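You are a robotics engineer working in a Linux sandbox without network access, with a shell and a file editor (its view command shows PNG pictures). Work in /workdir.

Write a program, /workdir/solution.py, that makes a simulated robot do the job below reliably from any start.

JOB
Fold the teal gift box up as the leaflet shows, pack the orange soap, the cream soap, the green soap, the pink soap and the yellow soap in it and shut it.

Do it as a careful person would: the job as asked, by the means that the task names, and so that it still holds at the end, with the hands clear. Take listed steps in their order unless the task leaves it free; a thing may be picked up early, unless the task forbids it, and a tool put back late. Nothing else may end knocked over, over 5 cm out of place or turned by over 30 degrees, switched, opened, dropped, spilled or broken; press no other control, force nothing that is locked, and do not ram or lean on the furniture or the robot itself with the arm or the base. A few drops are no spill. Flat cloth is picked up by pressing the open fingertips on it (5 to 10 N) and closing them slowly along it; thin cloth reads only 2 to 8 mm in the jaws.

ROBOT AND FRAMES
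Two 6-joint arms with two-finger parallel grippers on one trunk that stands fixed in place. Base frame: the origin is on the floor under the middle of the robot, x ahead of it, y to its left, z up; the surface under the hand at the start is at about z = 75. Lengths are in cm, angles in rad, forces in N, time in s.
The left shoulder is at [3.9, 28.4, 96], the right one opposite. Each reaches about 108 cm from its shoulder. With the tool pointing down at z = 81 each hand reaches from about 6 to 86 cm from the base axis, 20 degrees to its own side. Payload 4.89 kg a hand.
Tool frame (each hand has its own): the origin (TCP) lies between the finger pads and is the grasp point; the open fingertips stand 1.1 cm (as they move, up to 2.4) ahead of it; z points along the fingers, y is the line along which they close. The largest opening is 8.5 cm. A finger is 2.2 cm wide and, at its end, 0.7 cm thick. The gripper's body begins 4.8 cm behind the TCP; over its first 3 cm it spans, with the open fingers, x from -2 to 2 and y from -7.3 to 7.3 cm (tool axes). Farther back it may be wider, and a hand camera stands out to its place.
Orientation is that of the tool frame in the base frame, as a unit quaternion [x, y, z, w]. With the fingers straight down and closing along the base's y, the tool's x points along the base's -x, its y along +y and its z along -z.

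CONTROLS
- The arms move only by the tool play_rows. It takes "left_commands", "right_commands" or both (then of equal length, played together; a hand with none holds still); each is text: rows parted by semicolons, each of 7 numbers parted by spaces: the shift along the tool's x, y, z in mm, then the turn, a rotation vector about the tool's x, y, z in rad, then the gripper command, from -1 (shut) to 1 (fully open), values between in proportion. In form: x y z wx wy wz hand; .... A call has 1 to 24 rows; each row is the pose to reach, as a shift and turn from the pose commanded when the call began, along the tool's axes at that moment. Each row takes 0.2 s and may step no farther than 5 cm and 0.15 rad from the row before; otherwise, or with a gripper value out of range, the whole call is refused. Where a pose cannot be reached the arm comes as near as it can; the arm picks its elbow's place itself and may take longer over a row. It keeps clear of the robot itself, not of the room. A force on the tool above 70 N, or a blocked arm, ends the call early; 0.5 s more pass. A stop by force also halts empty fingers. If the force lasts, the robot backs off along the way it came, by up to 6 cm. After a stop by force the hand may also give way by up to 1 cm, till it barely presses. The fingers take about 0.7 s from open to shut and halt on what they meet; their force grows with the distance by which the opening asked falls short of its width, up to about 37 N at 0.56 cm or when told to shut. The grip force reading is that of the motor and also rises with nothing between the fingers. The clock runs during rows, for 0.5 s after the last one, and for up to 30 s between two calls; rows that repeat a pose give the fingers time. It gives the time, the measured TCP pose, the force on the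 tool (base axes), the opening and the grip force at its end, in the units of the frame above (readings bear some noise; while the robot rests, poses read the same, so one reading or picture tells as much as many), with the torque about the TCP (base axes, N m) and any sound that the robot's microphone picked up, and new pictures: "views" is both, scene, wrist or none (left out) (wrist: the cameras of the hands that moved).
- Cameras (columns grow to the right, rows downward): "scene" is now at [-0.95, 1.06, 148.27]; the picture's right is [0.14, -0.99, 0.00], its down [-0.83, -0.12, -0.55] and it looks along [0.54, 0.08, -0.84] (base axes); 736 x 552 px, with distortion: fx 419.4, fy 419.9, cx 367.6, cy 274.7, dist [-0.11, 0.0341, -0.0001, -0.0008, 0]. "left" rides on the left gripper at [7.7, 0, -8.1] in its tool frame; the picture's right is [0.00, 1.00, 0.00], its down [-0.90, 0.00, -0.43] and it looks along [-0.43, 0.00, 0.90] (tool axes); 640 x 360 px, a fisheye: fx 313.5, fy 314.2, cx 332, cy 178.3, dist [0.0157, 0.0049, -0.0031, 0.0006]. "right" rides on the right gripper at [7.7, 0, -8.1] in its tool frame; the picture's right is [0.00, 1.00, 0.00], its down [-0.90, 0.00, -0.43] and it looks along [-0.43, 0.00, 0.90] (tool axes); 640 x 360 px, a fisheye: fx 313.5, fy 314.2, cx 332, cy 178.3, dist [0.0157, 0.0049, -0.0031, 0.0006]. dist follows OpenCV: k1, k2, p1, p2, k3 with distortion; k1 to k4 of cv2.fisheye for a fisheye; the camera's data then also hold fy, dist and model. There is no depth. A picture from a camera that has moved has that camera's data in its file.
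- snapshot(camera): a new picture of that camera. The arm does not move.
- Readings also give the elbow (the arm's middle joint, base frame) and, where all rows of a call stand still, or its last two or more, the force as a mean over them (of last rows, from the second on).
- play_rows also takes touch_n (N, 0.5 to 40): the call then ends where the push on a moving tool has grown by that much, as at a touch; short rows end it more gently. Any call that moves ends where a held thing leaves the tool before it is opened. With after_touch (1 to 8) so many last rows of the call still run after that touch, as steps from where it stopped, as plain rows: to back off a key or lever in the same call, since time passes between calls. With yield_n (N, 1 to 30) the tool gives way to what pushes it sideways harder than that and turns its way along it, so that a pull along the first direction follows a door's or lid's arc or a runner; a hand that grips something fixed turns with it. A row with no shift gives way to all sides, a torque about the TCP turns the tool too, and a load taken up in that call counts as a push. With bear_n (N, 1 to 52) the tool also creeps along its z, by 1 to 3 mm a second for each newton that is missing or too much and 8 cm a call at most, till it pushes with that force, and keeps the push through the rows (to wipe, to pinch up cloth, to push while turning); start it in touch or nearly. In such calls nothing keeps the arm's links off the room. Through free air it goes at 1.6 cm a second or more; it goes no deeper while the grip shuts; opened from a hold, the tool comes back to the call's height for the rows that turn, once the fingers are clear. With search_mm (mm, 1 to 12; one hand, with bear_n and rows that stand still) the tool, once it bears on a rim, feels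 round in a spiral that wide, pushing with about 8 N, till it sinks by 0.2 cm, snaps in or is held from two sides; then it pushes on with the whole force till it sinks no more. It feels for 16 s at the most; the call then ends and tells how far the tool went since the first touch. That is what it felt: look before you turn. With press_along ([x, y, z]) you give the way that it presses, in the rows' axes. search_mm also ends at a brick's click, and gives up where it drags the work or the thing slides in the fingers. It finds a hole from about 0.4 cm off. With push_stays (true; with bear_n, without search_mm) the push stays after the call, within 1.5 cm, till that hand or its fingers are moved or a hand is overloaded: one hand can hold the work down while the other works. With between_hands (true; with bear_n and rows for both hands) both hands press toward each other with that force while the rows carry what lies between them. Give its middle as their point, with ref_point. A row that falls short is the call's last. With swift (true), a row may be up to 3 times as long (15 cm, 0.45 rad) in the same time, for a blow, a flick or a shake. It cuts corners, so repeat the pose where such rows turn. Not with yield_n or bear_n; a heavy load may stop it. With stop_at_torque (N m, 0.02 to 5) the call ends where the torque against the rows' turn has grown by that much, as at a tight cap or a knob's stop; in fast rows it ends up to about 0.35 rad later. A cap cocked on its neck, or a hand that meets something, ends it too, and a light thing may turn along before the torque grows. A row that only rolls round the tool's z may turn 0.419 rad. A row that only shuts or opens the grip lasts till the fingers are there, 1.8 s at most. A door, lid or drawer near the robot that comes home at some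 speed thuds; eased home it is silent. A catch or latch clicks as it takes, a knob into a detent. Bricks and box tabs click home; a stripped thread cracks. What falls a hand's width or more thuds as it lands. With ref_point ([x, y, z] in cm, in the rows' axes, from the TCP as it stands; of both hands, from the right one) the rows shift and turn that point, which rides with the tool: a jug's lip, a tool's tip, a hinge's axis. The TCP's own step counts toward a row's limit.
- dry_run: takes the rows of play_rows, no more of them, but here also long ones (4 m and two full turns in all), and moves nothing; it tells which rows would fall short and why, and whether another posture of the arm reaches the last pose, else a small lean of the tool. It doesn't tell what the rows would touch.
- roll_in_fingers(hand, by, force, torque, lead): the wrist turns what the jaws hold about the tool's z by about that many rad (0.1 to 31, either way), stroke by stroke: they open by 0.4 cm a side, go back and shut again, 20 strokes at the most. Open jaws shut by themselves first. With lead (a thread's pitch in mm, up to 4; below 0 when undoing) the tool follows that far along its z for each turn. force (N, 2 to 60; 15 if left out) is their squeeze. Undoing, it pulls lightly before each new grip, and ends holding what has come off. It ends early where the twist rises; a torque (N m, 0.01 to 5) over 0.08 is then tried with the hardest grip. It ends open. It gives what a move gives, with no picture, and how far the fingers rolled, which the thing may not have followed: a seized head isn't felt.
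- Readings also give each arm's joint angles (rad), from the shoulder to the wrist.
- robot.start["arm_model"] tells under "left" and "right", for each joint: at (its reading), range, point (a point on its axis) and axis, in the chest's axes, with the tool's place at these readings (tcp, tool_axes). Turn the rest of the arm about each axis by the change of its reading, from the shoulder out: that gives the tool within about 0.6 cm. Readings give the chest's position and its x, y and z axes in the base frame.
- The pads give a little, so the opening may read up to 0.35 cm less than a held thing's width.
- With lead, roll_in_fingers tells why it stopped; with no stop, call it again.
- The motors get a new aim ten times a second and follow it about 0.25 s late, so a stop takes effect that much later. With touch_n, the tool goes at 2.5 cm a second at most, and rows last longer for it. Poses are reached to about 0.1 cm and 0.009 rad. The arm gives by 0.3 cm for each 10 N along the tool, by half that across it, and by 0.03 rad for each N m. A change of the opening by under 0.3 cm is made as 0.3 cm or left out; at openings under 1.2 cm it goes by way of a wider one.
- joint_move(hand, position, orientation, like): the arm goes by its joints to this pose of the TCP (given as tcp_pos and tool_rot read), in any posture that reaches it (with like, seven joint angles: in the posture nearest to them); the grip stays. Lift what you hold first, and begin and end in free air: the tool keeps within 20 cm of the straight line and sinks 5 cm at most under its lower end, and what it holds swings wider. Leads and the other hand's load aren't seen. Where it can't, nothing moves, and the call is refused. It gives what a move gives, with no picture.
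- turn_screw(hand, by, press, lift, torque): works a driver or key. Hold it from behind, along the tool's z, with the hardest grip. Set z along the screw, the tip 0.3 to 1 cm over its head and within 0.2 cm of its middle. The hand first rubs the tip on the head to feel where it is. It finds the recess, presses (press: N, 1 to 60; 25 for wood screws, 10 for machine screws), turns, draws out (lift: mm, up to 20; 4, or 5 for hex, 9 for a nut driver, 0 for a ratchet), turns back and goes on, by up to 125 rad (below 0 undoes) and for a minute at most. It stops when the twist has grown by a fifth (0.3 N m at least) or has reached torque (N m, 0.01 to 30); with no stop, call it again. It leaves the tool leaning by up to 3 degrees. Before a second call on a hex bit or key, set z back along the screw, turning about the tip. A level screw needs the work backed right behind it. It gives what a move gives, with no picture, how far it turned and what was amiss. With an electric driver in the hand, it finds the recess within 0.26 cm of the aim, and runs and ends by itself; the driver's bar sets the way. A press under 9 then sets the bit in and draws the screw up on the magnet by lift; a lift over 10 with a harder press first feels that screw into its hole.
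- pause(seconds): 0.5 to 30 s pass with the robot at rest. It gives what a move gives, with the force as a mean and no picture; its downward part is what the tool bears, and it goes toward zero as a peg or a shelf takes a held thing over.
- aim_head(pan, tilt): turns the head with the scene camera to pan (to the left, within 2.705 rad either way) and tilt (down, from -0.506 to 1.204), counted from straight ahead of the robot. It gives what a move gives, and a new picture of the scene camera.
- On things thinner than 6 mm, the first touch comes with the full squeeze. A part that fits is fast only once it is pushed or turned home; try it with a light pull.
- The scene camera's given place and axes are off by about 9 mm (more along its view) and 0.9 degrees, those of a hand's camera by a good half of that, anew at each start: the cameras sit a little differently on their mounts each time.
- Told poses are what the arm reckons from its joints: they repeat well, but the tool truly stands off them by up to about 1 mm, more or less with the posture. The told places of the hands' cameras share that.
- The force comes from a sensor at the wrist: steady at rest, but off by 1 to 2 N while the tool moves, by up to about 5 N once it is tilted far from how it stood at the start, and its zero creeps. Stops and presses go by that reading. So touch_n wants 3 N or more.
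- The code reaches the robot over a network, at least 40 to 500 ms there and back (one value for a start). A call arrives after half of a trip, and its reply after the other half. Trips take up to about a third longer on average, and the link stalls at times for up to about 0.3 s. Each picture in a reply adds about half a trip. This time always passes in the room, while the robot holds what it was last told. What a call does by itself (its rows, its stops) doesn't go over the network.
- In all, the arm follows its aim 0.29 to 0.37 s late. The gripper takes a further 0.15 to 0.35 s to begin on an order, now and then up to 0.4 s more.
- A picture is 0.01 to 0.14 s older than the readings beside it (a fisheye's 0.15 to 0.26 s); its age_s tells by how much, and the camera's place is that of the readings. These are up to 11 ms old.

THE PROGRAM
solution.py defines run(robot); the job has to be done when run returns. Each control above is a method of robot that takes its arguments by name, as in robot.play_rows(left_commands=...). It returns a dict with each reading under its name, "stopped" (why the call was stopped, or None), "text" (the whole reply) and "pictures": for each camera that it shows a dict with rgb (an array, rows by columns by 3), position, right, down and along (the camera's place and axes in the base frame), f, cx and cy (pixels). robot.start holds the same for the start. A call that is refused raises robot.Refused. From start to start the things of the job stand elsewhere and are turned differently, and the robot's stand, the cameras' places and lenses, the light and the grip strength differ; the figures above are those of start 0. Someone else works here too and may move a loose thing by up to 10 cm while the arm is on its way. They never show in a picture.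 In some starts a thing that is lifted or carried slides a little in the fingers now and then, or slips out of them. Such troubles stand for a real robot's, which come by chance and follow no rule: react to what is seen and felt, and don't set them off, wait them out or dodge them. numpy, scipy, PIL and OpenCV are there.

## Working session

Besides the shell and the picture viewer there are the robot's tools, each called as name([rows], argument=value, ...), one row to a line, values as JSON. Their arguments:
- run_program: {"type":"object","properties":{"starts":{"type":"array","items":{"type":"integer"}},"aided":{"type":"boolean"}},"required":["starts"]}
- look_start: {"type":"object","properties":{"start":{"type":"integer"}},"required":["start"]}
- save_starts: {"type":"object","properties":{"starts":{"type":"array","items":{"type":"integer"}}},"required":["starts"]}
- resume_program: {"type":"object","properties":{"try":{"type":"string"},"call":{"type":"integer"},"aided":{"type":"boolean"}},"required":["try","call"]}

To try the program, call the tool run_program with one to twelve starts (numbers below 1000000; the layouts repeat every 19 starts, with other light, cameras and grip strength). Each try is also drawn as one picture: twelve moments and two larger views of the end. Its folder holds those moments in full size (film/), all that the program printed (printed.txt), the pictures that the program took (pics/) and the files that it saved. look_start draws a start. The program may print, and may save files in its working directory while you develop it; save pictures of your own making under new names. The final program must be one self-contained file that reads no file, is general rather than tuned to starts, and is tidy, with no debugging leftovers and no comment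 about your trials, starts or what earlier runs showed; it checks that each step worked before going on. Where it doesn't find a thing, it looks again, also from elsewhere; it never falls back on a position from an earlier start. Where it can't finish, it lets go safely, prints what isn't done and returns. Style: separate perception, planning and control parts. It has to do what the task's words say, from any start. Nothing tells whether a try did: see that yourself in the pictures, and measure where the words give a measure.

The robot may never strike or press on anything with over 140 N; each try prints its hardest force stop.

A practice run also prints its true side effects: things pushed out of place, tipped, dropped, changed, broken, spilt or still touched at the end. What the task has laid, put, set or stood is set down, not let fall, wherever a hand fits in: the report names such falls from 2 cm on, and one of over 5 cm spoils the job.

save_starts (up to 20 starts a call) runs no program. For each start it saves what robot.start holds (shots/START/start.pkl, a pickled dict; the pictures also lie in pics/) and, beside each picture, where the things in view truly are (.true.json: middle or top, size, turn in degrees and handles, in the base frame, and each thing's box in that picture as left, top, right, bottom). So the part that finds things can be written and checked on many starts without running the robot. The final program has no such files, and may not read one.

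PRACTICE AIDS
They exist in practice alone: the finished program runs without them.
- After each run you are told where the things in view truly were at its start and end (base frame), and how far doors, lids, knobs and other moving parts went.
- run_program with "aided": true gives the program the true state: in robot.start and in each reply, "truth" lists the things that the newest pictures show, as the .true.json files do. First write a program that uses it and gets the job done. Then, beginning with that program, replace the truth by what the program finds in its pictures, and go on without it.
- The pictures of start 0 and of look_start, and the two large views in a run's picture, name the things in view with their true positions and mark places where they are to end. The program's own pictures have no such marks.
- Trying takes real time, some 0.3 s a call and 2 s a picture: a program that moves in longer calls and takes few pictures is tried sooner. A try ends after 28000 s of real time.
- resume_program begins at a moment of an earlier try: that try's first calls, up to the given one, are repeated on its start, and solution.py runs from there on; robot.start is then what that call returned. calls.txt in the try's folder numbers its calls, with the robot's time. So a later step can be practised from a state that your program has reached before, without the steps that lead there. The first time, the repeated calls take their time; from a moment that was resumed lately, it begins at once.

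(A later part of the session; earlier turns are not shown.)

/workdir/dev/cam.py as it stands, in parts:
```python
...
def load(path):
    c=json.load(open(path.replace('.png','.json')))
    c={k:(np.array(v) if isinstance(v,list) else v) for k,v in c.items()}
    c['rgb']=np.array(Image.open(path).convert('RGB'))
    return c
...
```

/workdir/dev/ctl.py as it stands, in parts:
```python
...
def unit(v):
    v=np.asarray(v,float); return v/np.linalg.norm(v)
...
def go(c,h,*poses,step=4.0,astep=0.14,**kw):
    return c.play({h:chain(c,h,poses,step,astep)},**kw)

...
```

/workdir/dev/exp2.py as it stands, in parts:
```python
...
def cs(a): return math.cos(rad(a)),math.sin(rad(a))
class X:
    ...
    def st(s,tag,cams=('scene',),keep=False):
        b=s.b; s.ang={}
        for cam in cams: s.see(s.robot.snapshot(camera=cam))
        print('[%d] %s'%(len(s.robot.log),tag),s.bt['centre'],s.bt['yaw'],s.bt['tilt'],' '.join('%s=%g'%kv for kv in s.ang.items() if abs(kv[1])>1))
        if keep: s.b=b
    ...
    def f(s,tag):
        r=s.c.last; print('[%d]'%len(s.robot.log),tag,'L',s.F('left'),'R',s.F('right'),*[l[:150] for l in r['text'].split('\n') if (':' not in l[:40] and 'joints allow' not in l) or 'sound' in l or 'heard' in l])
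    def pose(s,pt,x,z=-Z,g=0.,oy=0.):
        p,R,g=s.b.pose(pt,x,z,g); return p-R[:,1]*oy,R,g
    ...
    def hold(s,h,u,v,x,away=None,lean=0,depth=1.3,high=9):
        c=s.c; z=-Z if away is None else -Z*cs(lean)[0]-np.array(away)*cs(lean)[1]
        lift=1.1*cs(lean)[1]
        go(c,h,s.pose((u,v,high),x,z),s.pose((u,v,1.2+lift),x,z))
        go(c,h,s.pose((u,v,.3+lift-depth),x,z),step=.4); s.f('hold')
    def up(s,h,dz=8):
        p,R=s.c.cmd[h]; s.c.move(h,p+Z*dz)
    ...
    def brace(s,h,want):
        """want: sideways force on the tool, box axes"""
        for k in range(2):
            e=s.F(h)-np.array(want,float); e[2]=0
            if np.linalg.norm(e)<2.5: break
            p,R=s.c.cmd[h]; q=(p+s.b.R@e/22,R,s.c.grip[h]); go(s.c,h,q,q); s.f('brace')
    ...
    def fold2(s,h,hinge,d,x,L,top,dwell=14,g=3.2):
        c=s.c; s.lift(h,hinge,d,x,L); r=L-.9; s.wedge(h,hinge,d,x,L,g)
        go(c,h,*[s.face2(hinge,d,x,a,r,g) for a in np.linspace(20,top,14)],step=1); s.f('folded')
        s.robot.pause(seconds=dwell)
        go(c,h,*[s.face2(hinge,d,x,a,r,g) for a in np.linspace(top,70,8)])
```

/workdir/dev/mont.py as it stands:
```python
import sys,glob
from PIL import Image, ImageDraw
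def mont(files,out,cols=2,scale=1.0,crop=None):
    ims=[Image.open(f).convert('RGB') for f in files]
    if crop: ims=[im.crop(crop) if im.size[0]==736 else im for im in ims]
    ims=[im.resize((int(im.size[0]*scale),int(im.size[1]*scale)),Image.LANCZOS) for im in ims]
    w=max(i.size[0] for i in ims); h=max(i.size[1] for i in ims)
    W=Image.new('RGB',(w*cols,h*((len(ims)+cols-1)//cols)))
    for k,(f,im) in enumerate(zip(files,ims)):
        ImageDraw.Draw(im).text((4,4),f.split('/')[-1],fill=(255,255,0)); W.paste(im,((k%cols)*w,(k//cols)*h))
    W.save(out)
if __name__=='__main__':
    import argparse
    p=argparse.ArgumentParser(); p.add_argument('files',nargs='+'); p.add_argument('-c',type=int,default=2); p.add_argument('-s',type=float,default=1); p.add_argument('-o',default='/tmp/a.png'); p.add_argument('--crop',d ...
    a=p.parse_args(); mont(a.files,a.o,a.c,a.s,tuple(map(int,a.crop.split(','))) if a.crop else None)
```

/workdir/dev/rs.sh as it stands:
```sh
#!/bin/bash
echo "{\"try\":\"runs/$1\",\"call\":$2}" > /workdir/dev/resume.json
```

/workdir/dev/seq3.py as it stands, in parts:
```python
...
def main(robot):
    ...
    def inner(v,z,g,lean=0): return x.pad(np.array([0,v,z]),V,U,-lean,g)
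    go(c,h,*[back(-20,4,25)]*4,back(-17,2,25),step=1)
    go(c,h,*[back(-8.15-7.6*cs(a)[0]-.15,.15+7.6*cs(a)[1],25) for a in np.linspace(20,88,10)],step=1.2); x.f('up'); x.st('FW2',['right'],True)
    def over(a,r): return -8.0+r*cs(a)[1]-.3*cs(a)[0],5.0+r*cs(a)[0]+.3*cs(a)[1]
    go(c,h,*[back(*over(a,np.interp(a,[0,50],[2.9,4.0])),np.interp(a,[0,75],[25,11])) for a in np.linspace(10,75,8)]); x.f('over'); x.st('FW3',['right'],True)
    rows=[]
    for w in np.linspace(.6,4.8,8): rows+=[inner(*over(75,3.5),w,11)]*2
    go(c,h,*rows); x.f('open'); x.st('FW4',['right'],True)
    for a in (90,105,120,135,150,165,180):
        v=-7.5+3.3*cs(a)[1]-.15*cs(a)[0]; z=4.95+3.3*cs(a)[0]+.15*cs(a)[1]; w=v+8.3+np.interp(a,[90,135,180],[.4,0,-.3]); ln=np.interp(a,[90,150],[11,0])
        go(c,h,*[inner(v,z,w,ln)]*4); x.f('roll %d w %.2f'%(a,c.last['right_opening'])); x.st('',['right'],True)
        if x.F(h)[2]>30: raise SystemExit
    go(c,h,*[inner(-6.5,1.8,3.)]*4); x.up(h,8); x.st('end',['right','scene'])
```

resume_program(try="runs/028_start4", call=44, aided=true)

```text
start 4: the program ran to its end; ended at 137 s after 21 calls; force stops 0; side effects: soap box is still touched; soap box left front ear is still touched; picture: runs/029_start4/film.png
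truly, at the start (base frame, cm): teal gift box middle [47.3, 5.0, 75.1], turned -92.0 degrees; orange soap middle [43.2, -36.1, 76.8], turned 4.0 degrees; teal gift box inside top [47.4, 4.9, 75.3], turned -92.0 degrees; cream soap middle [53.1, -32.0, 76.8], turned -3.0 degrees; green soap middle [43.1, -28.1, 76.8], turned -1.0 degrees; pink soap middle [53.0, -24.0, 76.8], turned 6.0 degrees; yellow soap middle [43.0, -20.1, 76.8], turned 2.0 degrees; clothes peg jaw middle [63.3, -57.9, 86.0], turned to -0.0 degrees (shut 0.0, open 18.0); clothes peg middle [59.9, -57.9, 86.0], turned -92.0 degrees; clothes peg jaw middle [58.9, -57.9, 86.0], turned to -0.0 degrees (shut 0.0, open 18.0); clothes peg middle [64.4, -57.9, 86.0], turned -91.0 degrees; clothes peg jaw middle [67.2, -57.8, 86.0], turned to -0.0 degrees (shut 0.0, open 18.0); clothes peg middle [56.1, -57.9, 86.0], turned -89.0 degrees; clothes peg middle [68.2, -57.7, 86.0], turned -89.0 degrees; clothes peg jaw middle [55.0, -57.9, 86.0], turned to -0.0 degrees (shut 0.0, open 18.0); clothes peg middle [59.3, -66.5, 86.0], turned -93.0 degrees
truly, at the end (base frame, cm): teal gift box middle [47.1, 5.0, 75.1], turned -92.0 degrees; orange soap middle [43.2, -36.1, 76.8], turned 4.0 degrees; teal gift box inside top [47.2, 5.0, 75.3], turned -92.0 degrees; cream soap middle [53.1, -32.0, 76.8], turned -3.0 degrees; green soap middle [43.1, -28.1, 76.8], turned -1.0 degrees; pink soap middle [53.0, -24.0, 76.8], turned 6.0 degrees; yellow soap middle [43.0, -20.1, 76.8], turned 2.0 degrees; teal gift box left front ear middle [40.2, 13.0, 77.5], turned to 103.1 degrees (shut 90.0, open 0.0); teal gift box right side middle [46.6, -6.0, 77.5], turned to 82.9 degrees (shut 90.0, open 0.0); teal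 gift box front wall middle [36.5, 5.4, 75.2], turned to -0.0 degrees (shut 90.0, open 0.0); teal gift box wall top middle [33.8, 5.5, 75.2], turned to -0.0 degrees (shut 90.0, open 0.0); teal gift box right back ear middle [55.2, -3.7, 77.9], turned to 75.1 degrees (shut 90.0, open 0.0); teal gift box left side middle [47.5, 15.5, 77.6], turned to 91.8 degrees (shut 90.0, open 0.0); teal gift box right front ear middle [38.3, -2.8, 77.9], turned to 77.9 degrees (shut 90.0, open 0.0); teal gift box inner wall middle [31.1, 5.6, 75.2], turned to -0.0 degrees (shut 90.0, open 0.0); teal gift box back wall middle [57.6, 4.5, 75.1], turned to 0.0 degrees (shut 90.0, open 0.0)
truly, parts that move: clothes peg jaw turns from 0 (shut) to 18 (open) degrees: -0 at the start, -0 to -0 on the way, -0 at the end; clothes peg jaw turns from 0 (shut) to 18 (open) degrees: -0 at the start, -0 to -0 on the way, -0 at the end; clothes peg jaw turns from 0 (shut) to 18 (open) degrees: -0 at the start, -0 to -0 on the way, -0 at the end; clothes peg jaw turns from 0 (shut) to 18 (open) degrees: -0 at the start, -0 to -0 on the way, -0 at the end; teal gift box left side turns from 90 (shut) to 0 (open) degrees: 0 at the start, 0 to 144.8 on the way, 91.8 at the end; teal gift box right side turns from 90 (shut) to 0 (open) degrees: 0 at the start, 0 to 145.1 on the way, 82.9 at the end; teal gift box left back ear turns from 90 (shut) to 0 (open) degrees: 0 at the start, -24.3 to 0 on the way, -10.9 at the end; teal gift box left front ear turns from 90 (shut) to 0 (open) degrees: -0 at the start, -24.3 to 103.2 on the way, 103.1 at the end
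==== resumed after call 44
[44] hold L [0.  0.  0.1] R [ 3.  -7.1 31.5]
-15 [-0.3  0.3  0.1] 86.3 -10.9 0.0 [47.0, 5.0, 75.1] -92.0
-3 [-0.9  0.6  0.1] 86.8 0.4 0.0 [47.0, 5.0, 75.1] -92.0
9 [-1.1  0.4  0.6] 89.7 9.4 0.0 [47.0, 5.0, 75.1] -92.0
21 [-1.8  0.2 -0.2] 89.9 21.1 0.0 [47.0, 5.0, 75.1] -92.0
33 [-1.5  0.1  0.7] 90.8 32.4 0.0 [47.0, 5.0, 75.1] -92.0
45 [-1.3 -0.4  0.1] 91.8 46.7 0.0 [47.0, 5.0, 75.1] -92.0
57 [-1.1 -0.6  0.4] 91.5 61.2 0.0 [47.1, 5.0, 75.1] -92.0
69 [-0.8 -1.   0.4] 92.0 75.3 -0.0 [47.1, 5.0, 75.1] -92.0
81 [ 0.1 -1.   0.7] 91.9 88.4 -0.0 [47.1, 5.0, 75.1] -92.0
93 [-0.5 -1.1  0.5] 91.8 103.1 -0.0 [47.1, 5.0, 75.1] -92.0
```

```bash
cd /workdir; python - <<'E'
s=open('dev/seq3.py').read()
s=s.replace("for a in (90,105,120,135,150,165,180):","for a in (90,105,120,135,150):")
i=s.index("    go(c,h,*[inner(-6.5,1.8,3.)]*4)")
s=s[:i]+'''    def mid(v,z,g): return x.pose((0,v,z),U,g=g)
    for v,z,w in ((-7.3,1.6,2.0),(-7.3,1.3,2.0),(-7.5,1.5,1.5),(-7.7,1.8,1.0),(-7.8,2.0,.6),(-7.8,2.2,0)):
        go(c,h,*[mid(v,z,w)]*4); x.f('pinch %.1f w %.2f %.0f'%(w,c.last['right_opening'],c.last['right_grip_force'])); x.st('',['right'],True)
    go(c,h,*[mid(-7.8,2.2,3)]*4); x.up(h,8); x.st('end',['right','scene'])
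'''
open('solution.py','w').write(s)
E
dev/rs.sh 028_start4 87
```

```text
(no output)
```

resume_program(try="runs/028_start4", call=87, aided=true)

```text
start 4: the program ran to its end; ended at 210 s after 16 calls; force stops 0; side effects: soap box is still touched; picture: runs/030_start4/film.png
truly, at the start (base frame, cm): teal gift box middle [47.3, 5.0, 75.1], turned -92.0 degrees; orange soap middle [43.2, -36.1, 76.8], turned 4.0 degrees; teal gift box inside top [47.4, 4.9, 75.3], turned -92.0 degrees; cream soap middle [53.1, -32.0, 76.8], turned -3.0 degrees; green soap middle [43.1, -28.1, 76.8], turned -1.0 degrees; pink soap middle [53.0, -24.0, 76.8], turned 6.0 degrees; yellow soap middle [43.0, -20.1, 76.8], turned 2.0 degrees; clothes peg jaw middle [63.3, -57.9, 86.0], turned to -0.0 degrees (shut 0.0, open 18.0); clothes peg middle [59.9, -57.9, 86.0], turned -92.0 degrees; clothes peg jaw middle [58.9, -57.9, 86.0], turned to -0.0 degrees (shut 0.0, open 18.0); clothes peg middle [64.4, -57.9, 86.0], turned -91.0 degrees; clothes peg jaw middle [67.2, -57.8, 86.0], turned to -0.0 degrees (shut 0.0, open 18.0); clothes peg middle [56.1, -57.9, 86.0], turned -89.0 degrees; clothes peg middle [68.2, -57.7, 86.0], turned -89.0 degrees; clothes peg jaw middle [55.0, -57.9, 86.0], turned to -0.0 degrees (shut 0.0, open 18.0); clothes peg middle [59.3, -66.5, 86.0], turned -93.0 degrees
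truly, at the end (base frame, cm): teal gift box middle [46.9, 1.6, 75.1], turned -107.0 degrees; orange soap middle [43.2, -36.1, 76.8], turned 4.0 degrees; teal gift box inside top [47.1, 1.6, 75.3], turned -107.0 degrees; cream soap middle [53.1, -32.0, 76.8], turned -3.0 degrees; green soap middle [43.1, -28.1, 76.8], turned -1.0 degrees; pink soap middle [53.0, -24.0, 76.8], turned 6.0 degrees; yellow soap middle [43.0, -20.1, 76.8], turned 2.0 degrees; teal gift box wall top middle [39.4, 3.9, 80.0], turned to 80.5 degrees (shut 90.0, open 0.0); teal gift box left side middle [50.0, 11.8, 77.6], turned to 90.0 degrees (shut 90.0, open 0.0); teal gift box back wall middle [57.0, -1.5, 75.2], turned to 0.0 degrees (shut 90.0, open 0.0); teal gift box inner wall middle [39.8, 3.8, 77.7], turned to 98.6 degrees (shut 90.0, open 0.0); teal gift box front wall middle [39.1, 4.0, 77.6], turned to 89.5 degrees (shut 90.0, open 0.0); teal gift box left back ear middle [60.2, 9.2, 77.5], turned to -10.9 degrees (shut 90.0, open 0.0); teal gift box left front ear middle [41.7, 11.3, 77.6], turned to 89.6 degrees (shut 90.0, open 0.0); teal gift box right back ear middle [52.7, -8.6, 77.6], turned to 74.7 degrees (shut 90.0, open 0.0); teal gift box right side middle [43.8, -8.6, 77.6], turned to 89.2 degrees (shut 90.0, open 0.0)
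truly, parts that move: clothes peg jaw turns from 0 (shut) to 18 (open) degrees: -0 at the start, -0 to -0 on the way, -0 at the end; clothes peg jaw turns from 0 (shut) to 18 (open) degrees: -0 at the start, -0 to -0 on the way, -0 at the end; clothes peg jaw turns from 0 (shut) to 18 (open) degrees: -0 at the start, -0 to -0 on the way, -0 at the end; clothes peg jaw turns from 0 (shut) to 18 (open) degrees: -0 at the start, -0 to -0 on the way, -0 at the end; teal gift box right side turns from 90 (shut) to 0 (open) degrees: 82.9 at the start, 82.9 to 89.2 on the way, 89.2 at the end; teal gift box right back ear turns from 90 (shut) to 0 (open) degrees: 75.1 at the start, 74.7 to 75.1 on the way, 74.7 at the end; teal gift box right front ear turns from 90 (shut) to 0 (open) degrees: 77.9 at the start, 77.5 to 120.9 on the way, 89.6 at the end; teal gift box back wall turns from 90 (shut) to 0 (open) degrees: 0 at the start, 0 to 0.3 on the way, 0 at the end
==== resumed after call 87
[87]  [47.0, 1.7, 75.1] -107.0 0 WT=97.4 IW=47.2 FW=90.5 LS=90.1 RF=90 LF=90 LB=-10.9 RB=74.8
[88] pinch 2.0 w 2.20 5 L [-2.   4.2 28.7] R [-0.6 -2.6  8.2]
[89]  [47.0, 1.7, 75.1] -107.0 0 WT=97.7 IW=58.4 FW=90.5 RF=89.9 LF=89.9 LS=90.1 LB=-10.9 RB=74.8
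[90] pinch 2.0 w 2.24 7 L [-2.   4.3 28.5] R [-0.3 -2.4 10.9]
[91]  [47.0, 1.7, 75.1] -107.0 0 WT=97.7 IW=58.4 FW=90.4 RF=89.9 LF=89.9 LS=90.1 LB=-10.9 RB=74.8
[92] pinch 1.5 w 2.12 23 L [-1.9  4.1 28.8] R [-1.4 -1.2  5.8]
[93]  [47.0, 1.7, 75.1] -107.0 0 WT=96.5 IW=62.6 FW=88.7 RF=89.5 LF=89.5 LS=90.1 LB=-10.9 RB=74.8
[94] pinch 1.0 w 2.00 34 L [-1.3  3.3 29.2] R [-3.1  2.  -2.9]
[95]  [47.0, 1.6, 75.1] -107.0 0 WT=92.4 IW=68.3 FW=88.7 RF=89.5 LF=89.5 LS=90.1 LB=-10.9 RB=74.8
[96] pinch 0.6 w 1.80 27 L [-1.5  2.4 29.5] R [-1.4  3.5 -6. ]
[97]  [46.9, 1.6, 75.1] -107.0 0 WT=84.5 IW=80.2 FW=88.6 RF=89.5 LF=89.5 LS=90.1 LB=-10.9 RB=74.8
[98] pinch 0.0 w 1.72 23 L [-1.2  1.9 30.2] R [-1.7  1.9 -7. ]
[99]  [46.9, 1.6, 75.2] -107.0 0 WT=81.1 IW=85.4 FW=88.6 RF=89.5 LF=89.5 LS=90.1 LB=-10.9 RB=74.8
[103] end [46.9, 1.6, 75.1] -107.0 0 WT=80.5 LS=90 IW=98.6 FW=89.5 LB=-10.9 LF=89.6 RB=74.7 RF=89.6 RS=89.2
```

```bash
cd /workdir; python - <<'E'
import pickle
d=pickle.load(open('runs/030_start4/log.pkl','rb'))
for i in (95,97,99,100):
    n,k,r=d['log'][i]; print(i+1,n,[ (a,b) for a,b in r.items() if a not in('pictures','truth','text') and ('right' in a or 'left' not in a) and 'joint' not in a and 'elbow' not in a and 'chest' not in a]); print([l for l in r['text'].split('\n') if not l.startswith(('left','right','chest','truth'))])
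E
python dev/mont.py $(ls runs/030_start4/pics/*.png | tail -4) -c 2 -s 1.1
```

```text
96 play_rows [('stopped', None), ('time', 204.0), ('right_tcp_pos', [39.7, 3.87, 79.19]), ('right_tool_rot', [-0.595, 0.804, -0.007, 0.007]), ('right_ft_force', [3.7, 0.3, -6.0]), ('right_mean force', [3.96, 0.23, -5.73]), ('right_moment', [-0.09, -0.42, 0.02]), ('right_opening', 1.8), ('right_grip_force', 26.9), ('head pan, tilt', [-0.321, 1.002])]
['time: 204.0', 'head pan, tilt: [-0.321, 1.002]']
98 play_rows [('stopped', None), ('time', 205.8), ('right_tcp_pos', [39.64, 3.87, 79.29]), ('right_tool_rot', [-0.595, 0.804, -0.005, 0.006]), ('right_ft_force', [2.3, 1.1, -7.0]), ('right_mean force', [2.5, 1.17, -7.19]), ('right_moment', [-0.07, -0.32, 0.02]), ('right_opening', 1.72), ('right_grip_force', 23.3), ('head pan, tilt', [-0.321, 1.002])]
['time: 205.8', 'head pan, tilt: [-0.321, 1.002]']
100 play_rows [('stopped', None), ('time', 208.7), ('right_tcp_pos', [39.54, 3.86, 79.47]), ('right_tool_rot', [-0.595, 0.804, 0.0, 0.0]), ('right_ft_force', [-0.3, 0.3, -0.4]), ('right_mean force', [-0.36, 0.29, -0.32]), ('right_moment', [-0.04, -0.03, -0.01]), ('right_opening', 3.04), ('right_grip_force', 0.0), ('head pan, tilt', [-0.321, 1.002])]
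['time: 208.7', 'head pan, tilt: [-0.321, 1.002]']
101 play_rows [('stopped', None), ('time', 209.8), ('right_tcp_pos', [39.54, 3.89, 87.51]), ('right_tool_rot', [-0.595, 0.804, 0.0, 0.002]), ('right_ft_force', [0.0, 0.5, -0.9]), ('right_moment', [-0.08, 0.0, 0.0]), ('right_opening', 3.04), ('right_grip_force', 0.1), ('head pan, tilt', [-0.321, 1.002]), ('heard', 'click, click')]
['time: 209.8', 'head pan, tilt: [-0.321, 1.002]', 'heard: click, click']
```

View /tmp/a.png

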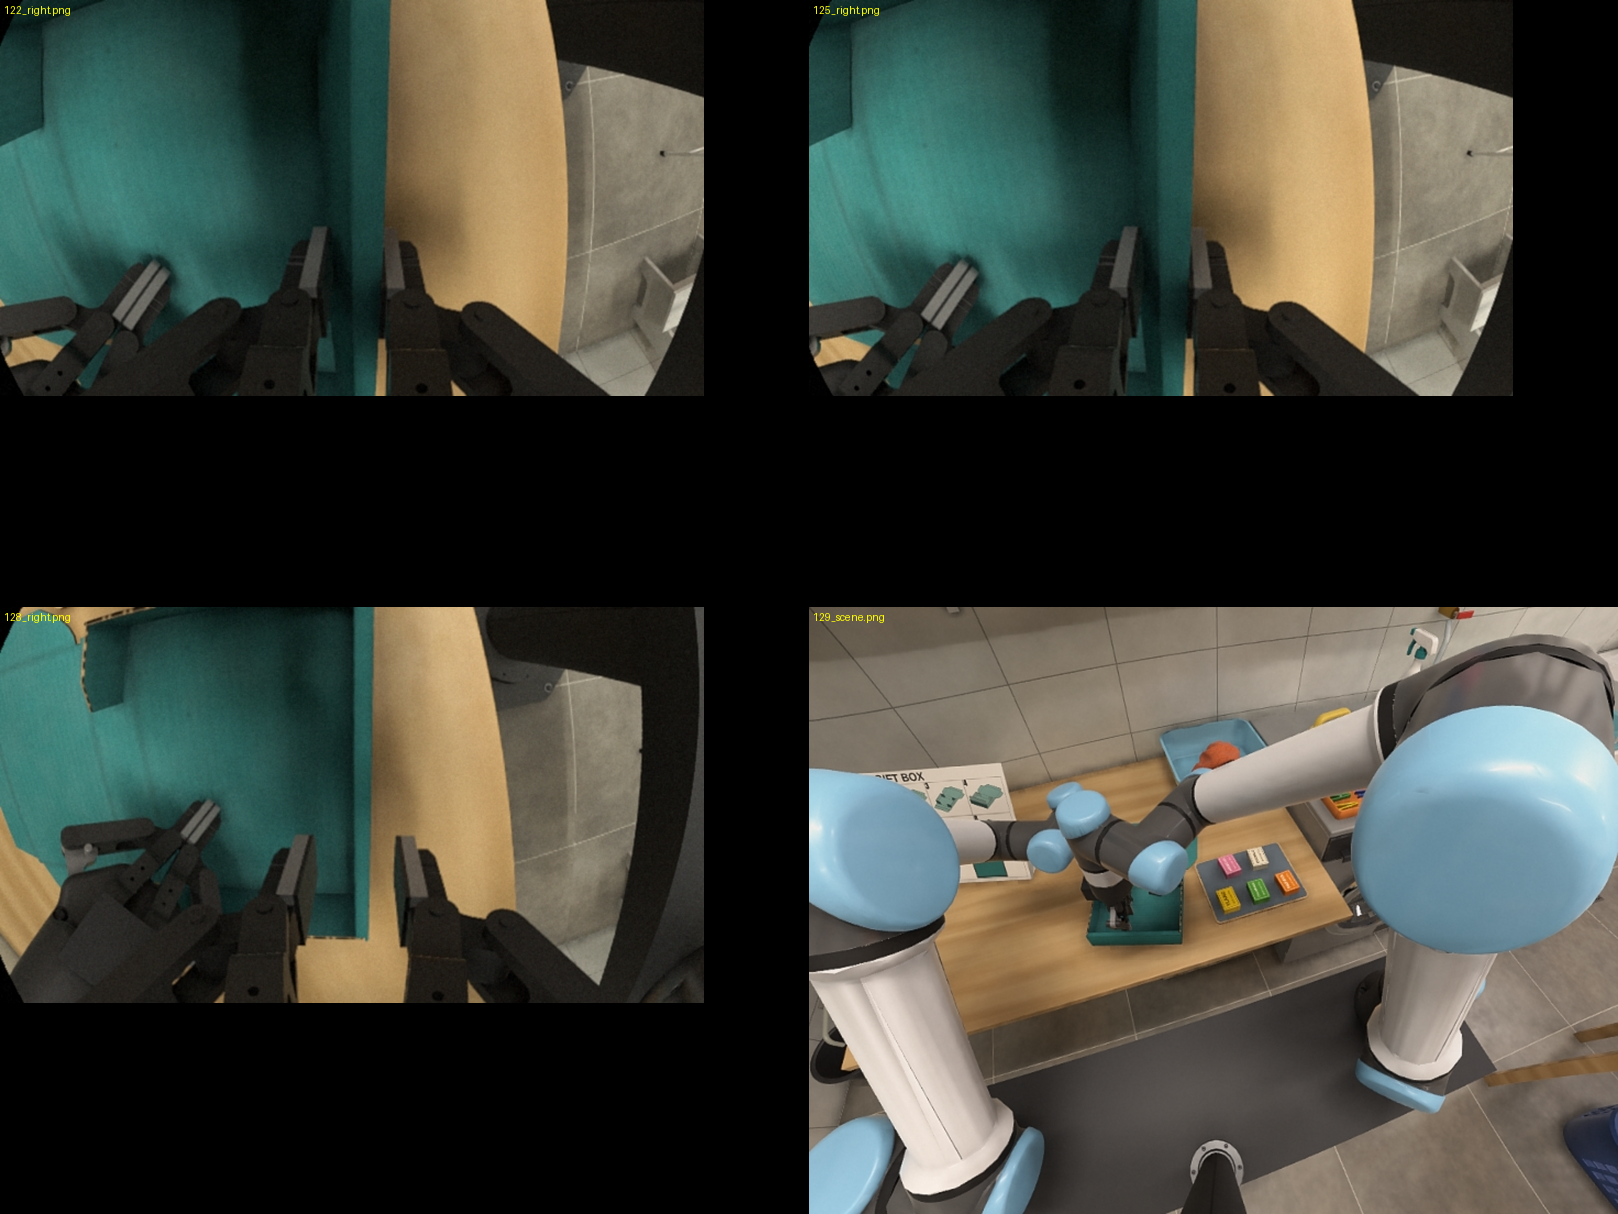

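```bash
cd /workdir; python - <<'E'
s=open('solution.py').read()
i=s.index("    go(c,h,*[mid(-7.8,2.2,3)]*4)")
s=s[:i]+'''    robot.pause(seconds=3); x.st('wait',['right'],True)
    go(c,h,*[mid(-7.8,2.2,3)]*4); x.f('open'); x.st('',['right'],True)
    r=robot.pause(seconds=3); print(r.get('heard')); x.st('wait',['right'],True)
    for z in (3,4,5,6):
        go(c,h,mid(-7.8,z,3)); x.f('up'); x.st('',['right'],True)
'''
open('solution.py','w').write(s)
s=open('dev/exp2.py').read()
s=s.replace("if (':' not in l[:40] and 'joints allow' not in l) or 'sound' in l or 'heard' in l]","if (':' not in l[:40] and 'joints allow' not in l) or 'heard' in l]")
open('dev/exp2.py','w').write(s)
E
dev/rs.sh 030_start4 99
```

```text
(no output)
```

resume_program(try="runs/030_start4", call=99, aided=true)

```text
start 4: the program ran to its end; ended at 221 s after 14 calls; force stops 0; side effects: soap box is still touched; picture: runs/031_start4/film.png
truly, at the start (base frame, cm): teal gift box middle [47.3, 5.0, 75.1], turned -92.0 degrees; orange soap middle [43.2, -36.1, 76.8], turned 4.0 degrees; teal gift box inside top [47.4, 4.9, 75.3], turned -92.0 degrees; cream soap middle [53.1, -32.0, 76.8], turned -3.0 degrees; green soap middle [43.1, -28.1, 76.8], turned -1.0 degrees; pink soap middle [53.0, -24.0, 76.8], turned 6.0 degrees; yellow soap middle [43.0, -20.1, 76.8], turned 2.0 degrees; clothes peg jaw middle [63.3, -57.9, 86.0], turned to -0.0 degrees (shut 0.0, open 18.0); clothes peg middle [59.9, -57.9, 86.0], turned -92.0 degrees; clothes peg jaw middle [58.9, -57.9, 86.0], turned to -0.0 degrees (shut 0.0, open 18.0); clothes peg middle [64.4, -57.9, 86.0], turned -91.0 degrees; clothes peg jaw middle [67.2, -57.8, 86.0], turned to -0.0 degrees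 (shut 0.0, open 18.0); clothes peg middle [56.1, -57.9, 86.0], turned -89.0 degrees; clothes peg middle [68.2, -57.7, 86.0], turned -89.0 degrees; clothes peg jaw middle [55.0, -57.9, 86.0], turned to -0.0 degrees (shut 0.0, open 18.0); clothes peg middle [59.3, -66.5, 86.0], turned -93.0 degrees
truly, at the end (base frame, cm): teal gift box middle [46.9, 1.6, 75.1], turned -107.0 degrees; orange soap middle [43.2, -36.1, 76.8], turned 4.0 degrees; teal gift box inside top [47.1, 1.6, 75.3], turned -107.0 degrees; cream soap middle [53.1, -32.0, 76.8], turned -3.0 degrees; green soap middle [43.1, -28.1, 76.8], turned -1.0 degrees; pink soap middle [53.0, -24.0, 76.8], turned 6.0 degrees; yellow soap middle [43.0, -20.1, 76.8], turned 2.0 degrees; teal gift box wall top middle [39.4, 3.9, 80.0], turned to 78.2 degrees (shut 90.0, open 0.0); teal gift box inner wall middle [39.8, 3.8, 77.7], turned to 100.8 degrees (shut 90.0, open 0.0); teal gift box front wall middle [39.1, 4.0, 77.6], turned to 89.5 degrees (shut 90.0, open 0.0); teal gift box left side middle [50.0, 11.8, 77.6], turned to 89.9 degrees (shut 90.0, open 0.0); teal gift box back wall middle [57.0, -1.5, 75.2], turned to 0.0 degrees (shut 90.0, open 0.0); teal gift box left front ear middle [41.7, 11.3, 77.6], turned to 89.6 degrees (shut 90.0, open 0.0); teal gift box left back ear middle [60.2, 9.2, 77.5], turned to -10.9 degrees (shut 90.0, open 0.0); teal gift box right back ear middle [52.7, -8.6, 77.6], turned to 74.7 degrees (shut 90.0, open 0.0); teal gift box right side middle [43.8, -8.6, 77.6], turned to 89.3 degrees (shut 90.0, open 0.0)
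truly, parts that move: clothes peg jaw turns from 0 (shut) to 18 (open) degrees: -0 at the start, -0 to -0 on the way, -0 at the end; clothes peg jaw turns from 0 (shut) to 18 (open) degrees: -0 at the start, -0 to -0 on the way, -0 at the end; clothes peg jaw turns from 0 (shut) to 18 (open) degrees: -0 at the start, -0 to -0 on the way, -0 at the end; clothes peg jaw turns from 0 (shut) to 18 (open) degrees: -0 at the start, -0 to -0 on the way, -0 at the end; teal gift box wall top turns from 90 (shut) to 0 (open) degrees: 97.4 at the start, 71.3 to 97.7 on the way, 78.2 at the end; teal gift box inner wall turns from 90 (shut) to 0 (open) degrees: 47.2 at the start, 47.2 to 108.8 on the way, 100.8 at the end; teal gift box front wall turns from 90 (shut) to 0 (open) degrees: 90.5 at the start, 88.6 to 90.5 on the way, 89.5 at the end; teal gift box left side turns from 90 (shut) to 0 (open) degrees: 90.1 at the start, 89.9 to 90.1 on the way, 89.9 at the end
==== resumed after call 99
[99]  [46.9, 1.6, 75.2] -107.0 0 WT=81.1 IW=85.4 FW=88.6 RF=89.5 LF=89.5 LS=90.1 LB=-10.9 RB=74.8
[101] wait [46.9, 1.6, 75.1] -107.0 0 WT=71.3 IW=108.8 FW=90 RF=89.6 LF=89.6 LS=90 LB=-10.9 RB=74.8
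[102] open L [-1.   2.2 29.4] R [-0.3 -0.4 -0.1]
[103]  [46.9, 1.6, 75.1] -107.0 0 WT=76.9 IW=102 FW=89.6 RF=89.6 LF=89.6 LS=90 LB=-10.9 RB=74.7
None
[105] wait [46.9, 1.6, 75.1] -107.0 0 WT=77.7 IW=101.2 FW=89.6 RF=89.6 LF=89.6 LS=90 LB=-10.9 RB=74.7
[106] up L [-1.2  2.1 29.4] R [-0.4 -0.4 -0.8]
[107]  [46.9, 1.6, 75.1] -107.0 0 WT=77.9 IW=101.1 FW=89.5 LS=90 RF=89.6 LF=89.6 LB=-10.9 RB=74.7
[108] up L [-1.2  2.2 29.3] R [ 0.1 -0.6 -0.1]
[109]  [46.9, 1.6, 75.1] -107.0 0 WT=78 IW=101 FW=89.5 LS=89.9 RF=89.6 LF=89.6 LB=-10.9 RB=74.7
[110] up L [-1.3  1.8 29.6] R [-0.3 -0.5 -0.2]
[111]  [46.9, 1.6, 75.1] -107.0 0 WT=78.1 IW=100.9 FW=89.5 LS=89.9 RF=89.6 LF=89.6 LB=-10.9 RB=74.7
[112] up L [-1.2  2.1 29.6] R [-0.1 -0.  -0.3]
[113]  [46.9, 1.6, 75.1] -107.0 0 WT=78.2 IW=100.8 FW=89.5 LS=89.9 LF=89.6 LB=-10.9 RB=74.7 RS=89.3
```

```bash
cd /workdir; python - <<'E'
s=open('solution.py').read()
i=s.index("    for v,z,w in ((")
s=s[:i]+'''    for v,z,w in ((-7.0,1.4,2.6),(-7.0,.6,2.6),(-7.3,.6,2.0),(-7.5,.7,1.6),(-7.7,.9,1.2),(-7.8,1.1,.8),(-7.8,1.1,0)):
        go(c,h,*[mid(v,z,w)]*4); x.f('pinch %.1f w %.2f %.0f'%(w,c.last['right_opening'],c.last['right_grip_force'])); x.st('',['right'],True)
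    r=robot.pause(seconds=3); print(r.get('heard'),r['right_opening']); x.st('wait',['right'],True)
    go(c,h,*[mid(-7.8,1.2,3)]*4); x.f('open'); x.up(h,8); x.f('up'); x.st('end',['right'])
'''
open('solution.py','w').write(s)
E
dev/rs.sh 028_start4 87
```

```text
(no output)
```

resume_program(try="runs/028_start4", call=87, aided=true)

```text
start 4: the program ran to its end; ended at 221 s after 19 calls; force stops 0; side effects: soap box is still touched; picture: runs/032_start4/film.png
truly, at the start (base frame, cm): teal gift box middle [47.3, 5.0, 75.1], turned -92.0 degrees; orange soap middle [43.2, -36.1, 76.8], turned 4.0 degrees; teal gift box inside top [47.4, 4.9, 75.3], turned -92.0 degrees; cream soap middle [53.1, -32.0, 76.8], turned -3.0 degrees; green soap middle [43.1, -28.1, 76.8], turned -1.0 degrees; pink soap middle [53.0, -24.0, 76.8], turned 6.0 degrees; yellow soap middle [43.0, -20.1, 76.8], turned 2.0 degrees; clothes peg jaw middle [63.3, -57.9, 86.0], turned to -0.0 degrees (shut 0.0, open 18.0); clothes peg middle [59.9, -57.9, 86.0], turned -92.0 degrees; clothes peg jaw middle [58.9, -57.9, 86.0], turned to -0.0 degrees (shut 0.0, open 18.0); clothes peg middle [64.4, -57.9, 86.0], turned -91.0 degrees; clothes peg jaw middle [67.2, -57.8, 86.0], turned to -0.0 degrees (shut 0.0, open 18.0); clothes peg middle [56.1, -57.9, 86.0], turned -89.0 degrees; clothes peg middle [68.2, -57.7, 86.0], turned -89.0 degrees; clothes peg jaw middle [55.0, -57.9, 86.0], turned to -0.0 degrees (shut 0.0, open 18.0); clothes peg middle [59.3, -66.5, 86.0], turned -93.0 degrees
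truly, at the end (base frame, cm): teal gift box middle [47.0, 1.6, 75.1], turned -107.0 degrees; orange soap middle [43.2, -36.1, 76.8], turned 4.0 degrees; teal gift box inside top [47.1, 1.6, 75.3], turned -107.0 degrees; cream soap middle [53.1, -32.0, 76.8], turned -3.0 degrees; green soap middle [43.1, -28.1, 76.8], turned -1.0 degrees; pink soap middle [53.0, -24.0, 76.8], turned 6.0 degrees; yellow soap middle [43.0, -20.1, 76.8], turned 2.0 degrees; teal gift box wall top middle [39.5, 4.0, 80.0], turned to 78.4 degrees (shut 90.0, open 0.0); teal gift box left side middle [50.1, 11.8, 77.6], turned to 90.0 degrees (shut 90.0, open 0.0); teal gift box back wall middle [57.1, -1.5, 75.2], turned to 0.0 degrees (shut 90.0, open 0.0); teal gift box inner wall middle [39.8, 3.8, 77.7], turned to 100.6 degrees (shut 90.0, open 0.0); teal gift box front wall middle [39.2, 4.1, 77.6], turned to 89.5 degrees (shut 90.0, open 0.0); teal gift box left back ear middle [60.3, 9.2, 77.5], turned to -10.9 degrees (shut 90.0, open 0.0); teal gift box left front ear middle [41.8, 11.3, 77.6], turned to 89.6 degrees (shut 90.0, open 0.0); teal gift box right back ear middle [52.7, -8.6, 77.6], turned to 74.7 degrees (shut 90.0, open 0.0); teal gift box right side middle [43.8, -8.5, 77.6], turned to 89.6 degrees (shut 90.0, open 0.0)
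truly, parts that move: clothes peg jaw turns from 0 (shut) to 18 (open) degrees: -0 at the start, -0 to -0 on the way, -0 at the end; clothes peg jaw turns from 0 (shut) to 18 (open) degrees: -0 at the start, -0 to -0 on the way, -0 at the end; clothes peg jaw turns from 0 (shut) to 18 (open) degrees: -0 at the start, -0 to -0 on the way, -0 at the end; clothes peg jaw turns from 0 (shut) to 18 (open) degrees: -0 at the start, -0 to -0 on the way, -0 at the end; teal gift box wall top turns from 90 (shut) to 0 (open) degrees: 97.4 at the start, 75 to 98.1 on the way, 78.4 at the end; teal gift box inner wall turns from 90 (shut) to 0 (open) degrees: 47.2 at the start, 47.2 to 105.2 on the way, 100.6 at the end; teal gift box front wall turns from 90 (shut) to 0 (open) degrees: 90.5 at the start, 88.6 to 90.5 on the way, 89.5 at the end; teal gift box left side turns from 90 (shut) to 0 (open) degrees: 90.1 at the start, 90 to 90.1 on the way, 90 at the end
==== resumed after call 87
[87]  [47.0, 1.7, 75.1] -107.0 0 WT=97.4 IW=47.2 FW=90.5 LS=90.1 RF=90 LF=90 LB=-10.9 RB=74.8
[88] pinch 2.6 w 2.64 6 L [-1.8  4.5 28. ] R [ 0.8 -4.8  8.2]
[89]  [47.0, 1.7, 75.1] -107.0 0 WT=98.1 IW=53 FW=90.5 RF=90 LF=90 LS=90.1 LB=-10.9 RB=74.8
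[90] pinch 2.6 w 2.64 6 L [-2.   4.3 28.5] R [ 1.6 -4.8  7.7]
[91]  [47.0, 1.7, 75.1] -107.0 0 IW=58 FW=90.5 WT=98 RF=90 LF=90 LS=90.1 LB=-10.9 RB=74.8
[92] pinch 2.0 w 2.44 17 L [-2.1  4.  28.5] R [ 1.6 -2.2  6.4]
[93]  [47.0, 1.7, 75.1] -107.0 0 IW=62.7 FW=88.7 WT=96.4 RF=89.5 LF=89.5 LS=90.1 LB=-10.9 RB=74.8
[94] pinch 1.6 w 2.20 21 L [-2.   4.  28.7] R [0.1 1.  4.9]
[95]  [47.0, 1.7, 75.1] -107.0 0 IW=74.3 FW=88.6 WT=88.4 RF=89.5 LF=89.5 LS=90.1 LB=-10.9 RB=74.8
[96] pinch 1.2 w 1.76 20 L [-1.7  3.4 28.9] R [-1.   2.1  0.2]
[97]  [47.0, 1.7, 75.1] -107.0 0 IW=91.9 FW=88.8 WT=77.1 RF=89.5 LF=89.5 LS=90.1 LB=-10.9 RB=74.8
[98] pinch 0.8 w 0.92 7 L [-1.8  3.4 28.9] R [-1.3 -3.1 -1.3]
[99]  [47.0, 1.7, 75.1] -107.0 0 IW=105.2 FW=89.8 WT=75 RF=89.6 LF=89.6 LS=90.1 LB=-10.9 RB=74.7
[100] pinch 0.0 w 0.92 6 L [-1.7  3.6 28.9] R [-1.  -4.4  0.5]
[101]  [47.0, 1.6, 75.1] -107.0 0 IW=104.6 FW=89.8 WT=75.6 RF=89.6 LF=89.6 LS=90.1 LB=-10.9 RB=74.7
None 0.92
[103] wait [47.0, 1.6, 75.1] -107.0 0 IW=104.5 FW=89.8 WT=75.8 RF=89.6 LF=89.6 LS=90 LB=-10.9 RB=74.7
[104] open L [-1.8  3.2 29.1] R [-0.3 -0.4  0.1]
[105] up L [-2.3  3.1 29. ] R [-0.1  0.2 -0.6]
[106] end [47.0, 1.6, 75.1] -107.0 0 WT=78.3 LS=90 IW=100.6 FW=89.5 LB=-10.9 LF=89.6 RB=74.7 RS=89.6
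```

```bash
cd /workdir; python - <<'E'
import pickle
for run in ('031','032'):
    d=pickle.load(open('runs/%s_start4/log.pkl'%run,'rb'))
    for i,(n,k,r) in enumerate(d['log']):
        if 'heard' in r: print(run,i+1,n,r['heard'])
E
```

```text
(no output)
```

```bash
cd /workdir; python - <<'E'
s=open('solution.py').read()
s+='''    go(c,h,*[mid(-7.4,8,0)]*4,mid(-7.4,5.8,0))
    for z in (5.2,5.0,4.8,4.6,4.4):
        go(c,h,mid(-7.4,z,0),mid(-7.4,z,0)); x.f('press %.1f'%z); x.st('',['right'],True)
    x.up(h,5); x.f('up'); x.st('end',['right'])
'''
open('solution.py','w').write(s)
E
dev/rs.sh 032_start4 106
```

```text
(no output)
```

resume_program(try="runs/032_start4", call=106, aided=true)

```text
start 4: the program ran to its end; ended at 231 s after 13 calls; force stops 0; side effects: soap box is still touched; picture: runs/033_start4/film.png
truly, at the start (base frame, cm): teal gift box middle [47.3, 5.0, 75.1], turned -92.0 degrees; orange soap middle [43.2, -36.1, 76.8], turned 4.0 degrees; teal gift box inside top [47.4, 4.9, 75.3], turned -92.0 degrees; cream soap middle [53.1, -32.0, 76.8], turned -3.0 degrees; green soap middle [43.1, -28.1, 76.8], turned -1.0 degrees; pink soap middle [53.0, -24.0, 76.8], turned 6.0 degrees; yellow soap middle [43.0, -20.1, 76.8], turned 2.0 degrees; clothes peg jaw middle [63.3, -57.9, 86.0], turned to -0.0 degrees (shut 0.0, open 18.0); clothes peg middle [59.9, -57.9, 86.0], turned -92.0 degrees; clothes peg jaw middle [58.9, -57.9, 86.0], turned to -0.0 degrees (shut 0.0, open 18.0); clothes peg middle [64.4, -57.9, 86.0], turned -91.0 degrees; clothes peg jaw middle [67.2, -57.8, 86.0], turned to -0.0 degrees (shut 0.0, open 18.0); clothes peg middle [56.1, -57.9, 86.0], turned -89.0 degrees; clothes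 peg middle [68.2, -57.7, 86.0], turned -89.0 degrees; clothes peg jaw middle [55.0, -57.9, 86.0], turned to -0.0 degrees (shut 0.0, open 18.0); clothes peg middle [59.3, -66.5, 86.0], turned -93.0 degrees
truly, at the end (base frame, cm): teal gift box middle [47.0, 1.7, 75.1], turned -107.0 degrees; orange soap middle [43.2, -36.1, 76.8], turned 4.0 degrees; teal gift box inside top [47.1, 1.6, 75.3], turned -107.0 degrees; cream soap middle [53.1, -32.0, 76.8], turned -3.0 degrees; green soap middle [43.1, -28.1, 76.8], turned -1.0 degrees; pink soap middle [53.0, -24.0, 76.8], turned 6.0 degrees; yellow soap middle [43.0, -20.1, 76.8], turned 2.0 degrees; teal gift box wall top middle [39.5, 4.0, 80.0], turned to 85.0 degrees (shut 90.0, open 0.0); teal gift box left side middle [50.1, 11.8, 77.6], turned to 90.0 degrees (shut 90.0, open 0.0); teal gift box back wall middle [57.1, -1.5, 75.2], turned to 0.0 degrees (shut 90.0, open 0.0); teal gift box inner wall middle [39.8, 3.9, 77.7], turned to 94.1 degrees (shut 90.0, open 0.0); teal gift box front wall middle [39.1, 4.1, 77.6], turned to 89.4 degrees (shut 90.0, open 0.0); teal gift box left back ear middle [60.3, 9.2, 77.5], turned to -10.9 degrees (shut 90.0, open 0.0); teal gift box left front ear middle [41.7, 11.3, 77.6], turned to 89.6 degrees (shut 90.0, open 0.0); teal gift box right back ear middle [52.7, -8.6, 77.6], turned to 74.7 degrees (shut 90.0, open 0.0); teal gift box right side middle [43.8, -8.5, 77.6], turned to 89.6 degrees (shut 90.0, open 0.0)
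truly, parts that move: clothes peg jaw turns from 0 (shut) to 18 (open) degrees: -0 at the start, -0 to -0 on the way, -0 at the end; clothes peg jaw turns from 0 (shut) to 18 (open) degrees: -0 at the start, -0 to -0 on the way, -0 at the end; clothes peg jaw turns from 0 (shut) to 18 (open) degrees: -0 at the start, -0 to -0 on the way, -0 at the end; clothes peg jaw turns from 0 (shut) to 18 (open) degrees: -0 at the start, -0 to -0 on the way, -0 at the end; teal gift box wall top turns from 90 (shut) to 0 (open) degrees: 97.4 at the start, 75 to 98.1 on the way, 85 at the end; teal gift box inner wall turns from 90 (shut) to 0 (open) degrees: 47.2 at the start, 47.2 to 105.2 on the way, 94.1 at the end; teal gift box front wall turns from 90 (shut) to 0 (open) degrees: 90.5 at the start, 88.6 to 90.5 on the way, 89.4 at the end; teal gift box left side turns from 90 (shut) to 0 (open) degrees: 90.1 at the start, 90 to 90.1 on the way, 90 at the end
==== resumed after call 106
[106] end [47.0, 1.6, 75.1] -107.0 0 WT=78.3 LS=90 IW=100.6 FW=89.5 LB=-10.9 LF=89.6 RB=74.7 RS=89.6
[108] press 5.2 L [-1.7  2.9 29. ] R [ 0.1 -0.3  0.4]
[109]  [47.0, 1.6, 75.1] -107.0 0 WT=79 IW=99.9 FW=89.5 LS=90 LF=89.6 LB=-10.9 RB=74.7 RS=89.6
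[110] press 5.0 L [-1.5  2.9 29.3] R [ 0.1 -2.3  3.5] heard: click, click
[111]  [47.0, 1.6, 75.1] -107.0 0 WT=80.5 IW=98.5 FW=89.5 LS=90 LF=89.6 LB=-10.9 RB=74.7 RS=89.6
[112] press 4.8 L [-1.7  3.2 28.9] R [ 1.7 -1.9  9. ]
[113]  [47.0, 1.6, 75.1] -107.0 0 WT=80.6 IW=98.5 FW=90.3 LS=90 LF=89.8 LB=-10.9 RB=74.7 RS=89.6
[114] press 4.6 L [-1.8  3.1 28.8] R [ 2.7 -1.3 11.8]
[115]  [47.0, 1.6, 75.1] -107.0 0 WT=80.6 IW=98.5 FW=90.3 LS=90 LF=89.8 LB=-10.9 RB=74.7 RS=89.6
[116] press 4.4 L [-1.8  3.2 28.8] R [ 3.5 -1.3 15.3]
[117]  [47.0, 1.7, 75.1] -107.0 0 WT=84.9 IW=94.2 FW=90.4 LS=90 LF=89.9 LB=-10.9 RB=74.7 RS=89.6
[118] up L [-1.7  2.7 29.6] R [-0.1 -0.3 -0.4]
[119] end [47.0, 1.7, 75.1] -107.0 0 WT=85 LS=90 IW=94.1 FW=89.4 LB=-10.9 LF=89.6 RB=74.7 RS=89.6
```

```bash
cd /workdir; cp solution.py dev/seq4.py; cat >> dev/exp2.py <<'E'
    def ear2(s,h,su,sv,top,r=4.0):
        c=s.c; H=np.array([su*10.65,sv*7.85,0]); e0=np.array([0,sv,0.]); e1=np.array([-su,0,0.])
        def at(a):
            al=e0*cs(a)[0]+e1*cs(a)[1]; n=e0*cs(a)[1]-e1*cs(a)[0]
            ln=np.interp(a,[0,90],[.14,0])
            return s.pose(H+al*r+n*(.15+1.1*abs(n[0])+.75*abs(n[1]))+Z*np.interp(a,[0,110],[.7,2.2]),(su,0,0),-Z+e1*ln)
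        p,R,g=at(-40); go(c,h,(p+Z*7,R,g),(p,R,g))
        go(c,h,*[at(a) for a in np.linspace(-40,top,18)],touch_n=6); s.f('ear')
        go(c,h,*[at(a) for a in np.linspace(top,top-75,6)]); s.up(h,6)
E
python - <<'E'
s=open('solution.py').read()
s+='''    go(c,'right',x.pose((14,0,14),U)); x.up('left',12); go(c,'left',x.pose((-15,10,14),-U))
    x.hold('right',3,0,U,U,20); x.brace('right',(0,0,0))
    x.ear2('left',-1,1,152); x.st('ear',['left'])
    x.up('right',12); x.up('left',4)
    go(c,'left',x.pose((-14,22,15),-V,g=4.5)); x.hold('right',3,22,U,U,20,high=12); x.brace('right',(5,0,0))
    x.fold2('left',(-10.2,22.3),-U,-V,3.85,157); x.up('left'); x.st('LW',['left'],True)
    x.up('right'); go(c,'right',x.pose((15,22,12),-V,g=4.5))
    x.hold('left',-3,22,-U,-U,20); x.brace('left',(-5,0,0))
    x.fold2('right',(10.2,22.3),U,-V,3.85,157); x.up('right'); x.st('RW',['right'],True)
    x.up('left'); go(c,'right',x.pose((4,32,12),U,g=4.5))
    aw=unit((-1,-1,0)); x.hold('left',-4,20,aw,aw,25); x.brace('left',(0,-5,0))
    x.fold2('right',(3,28.3),V,U,3.9,166); x.up('right'); x.st('FLAP',['right','scene'])
'''
open('solution.py','w').write(s)
E
dev/rs.sh 033_start4 119
```

```text
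(no output)
```

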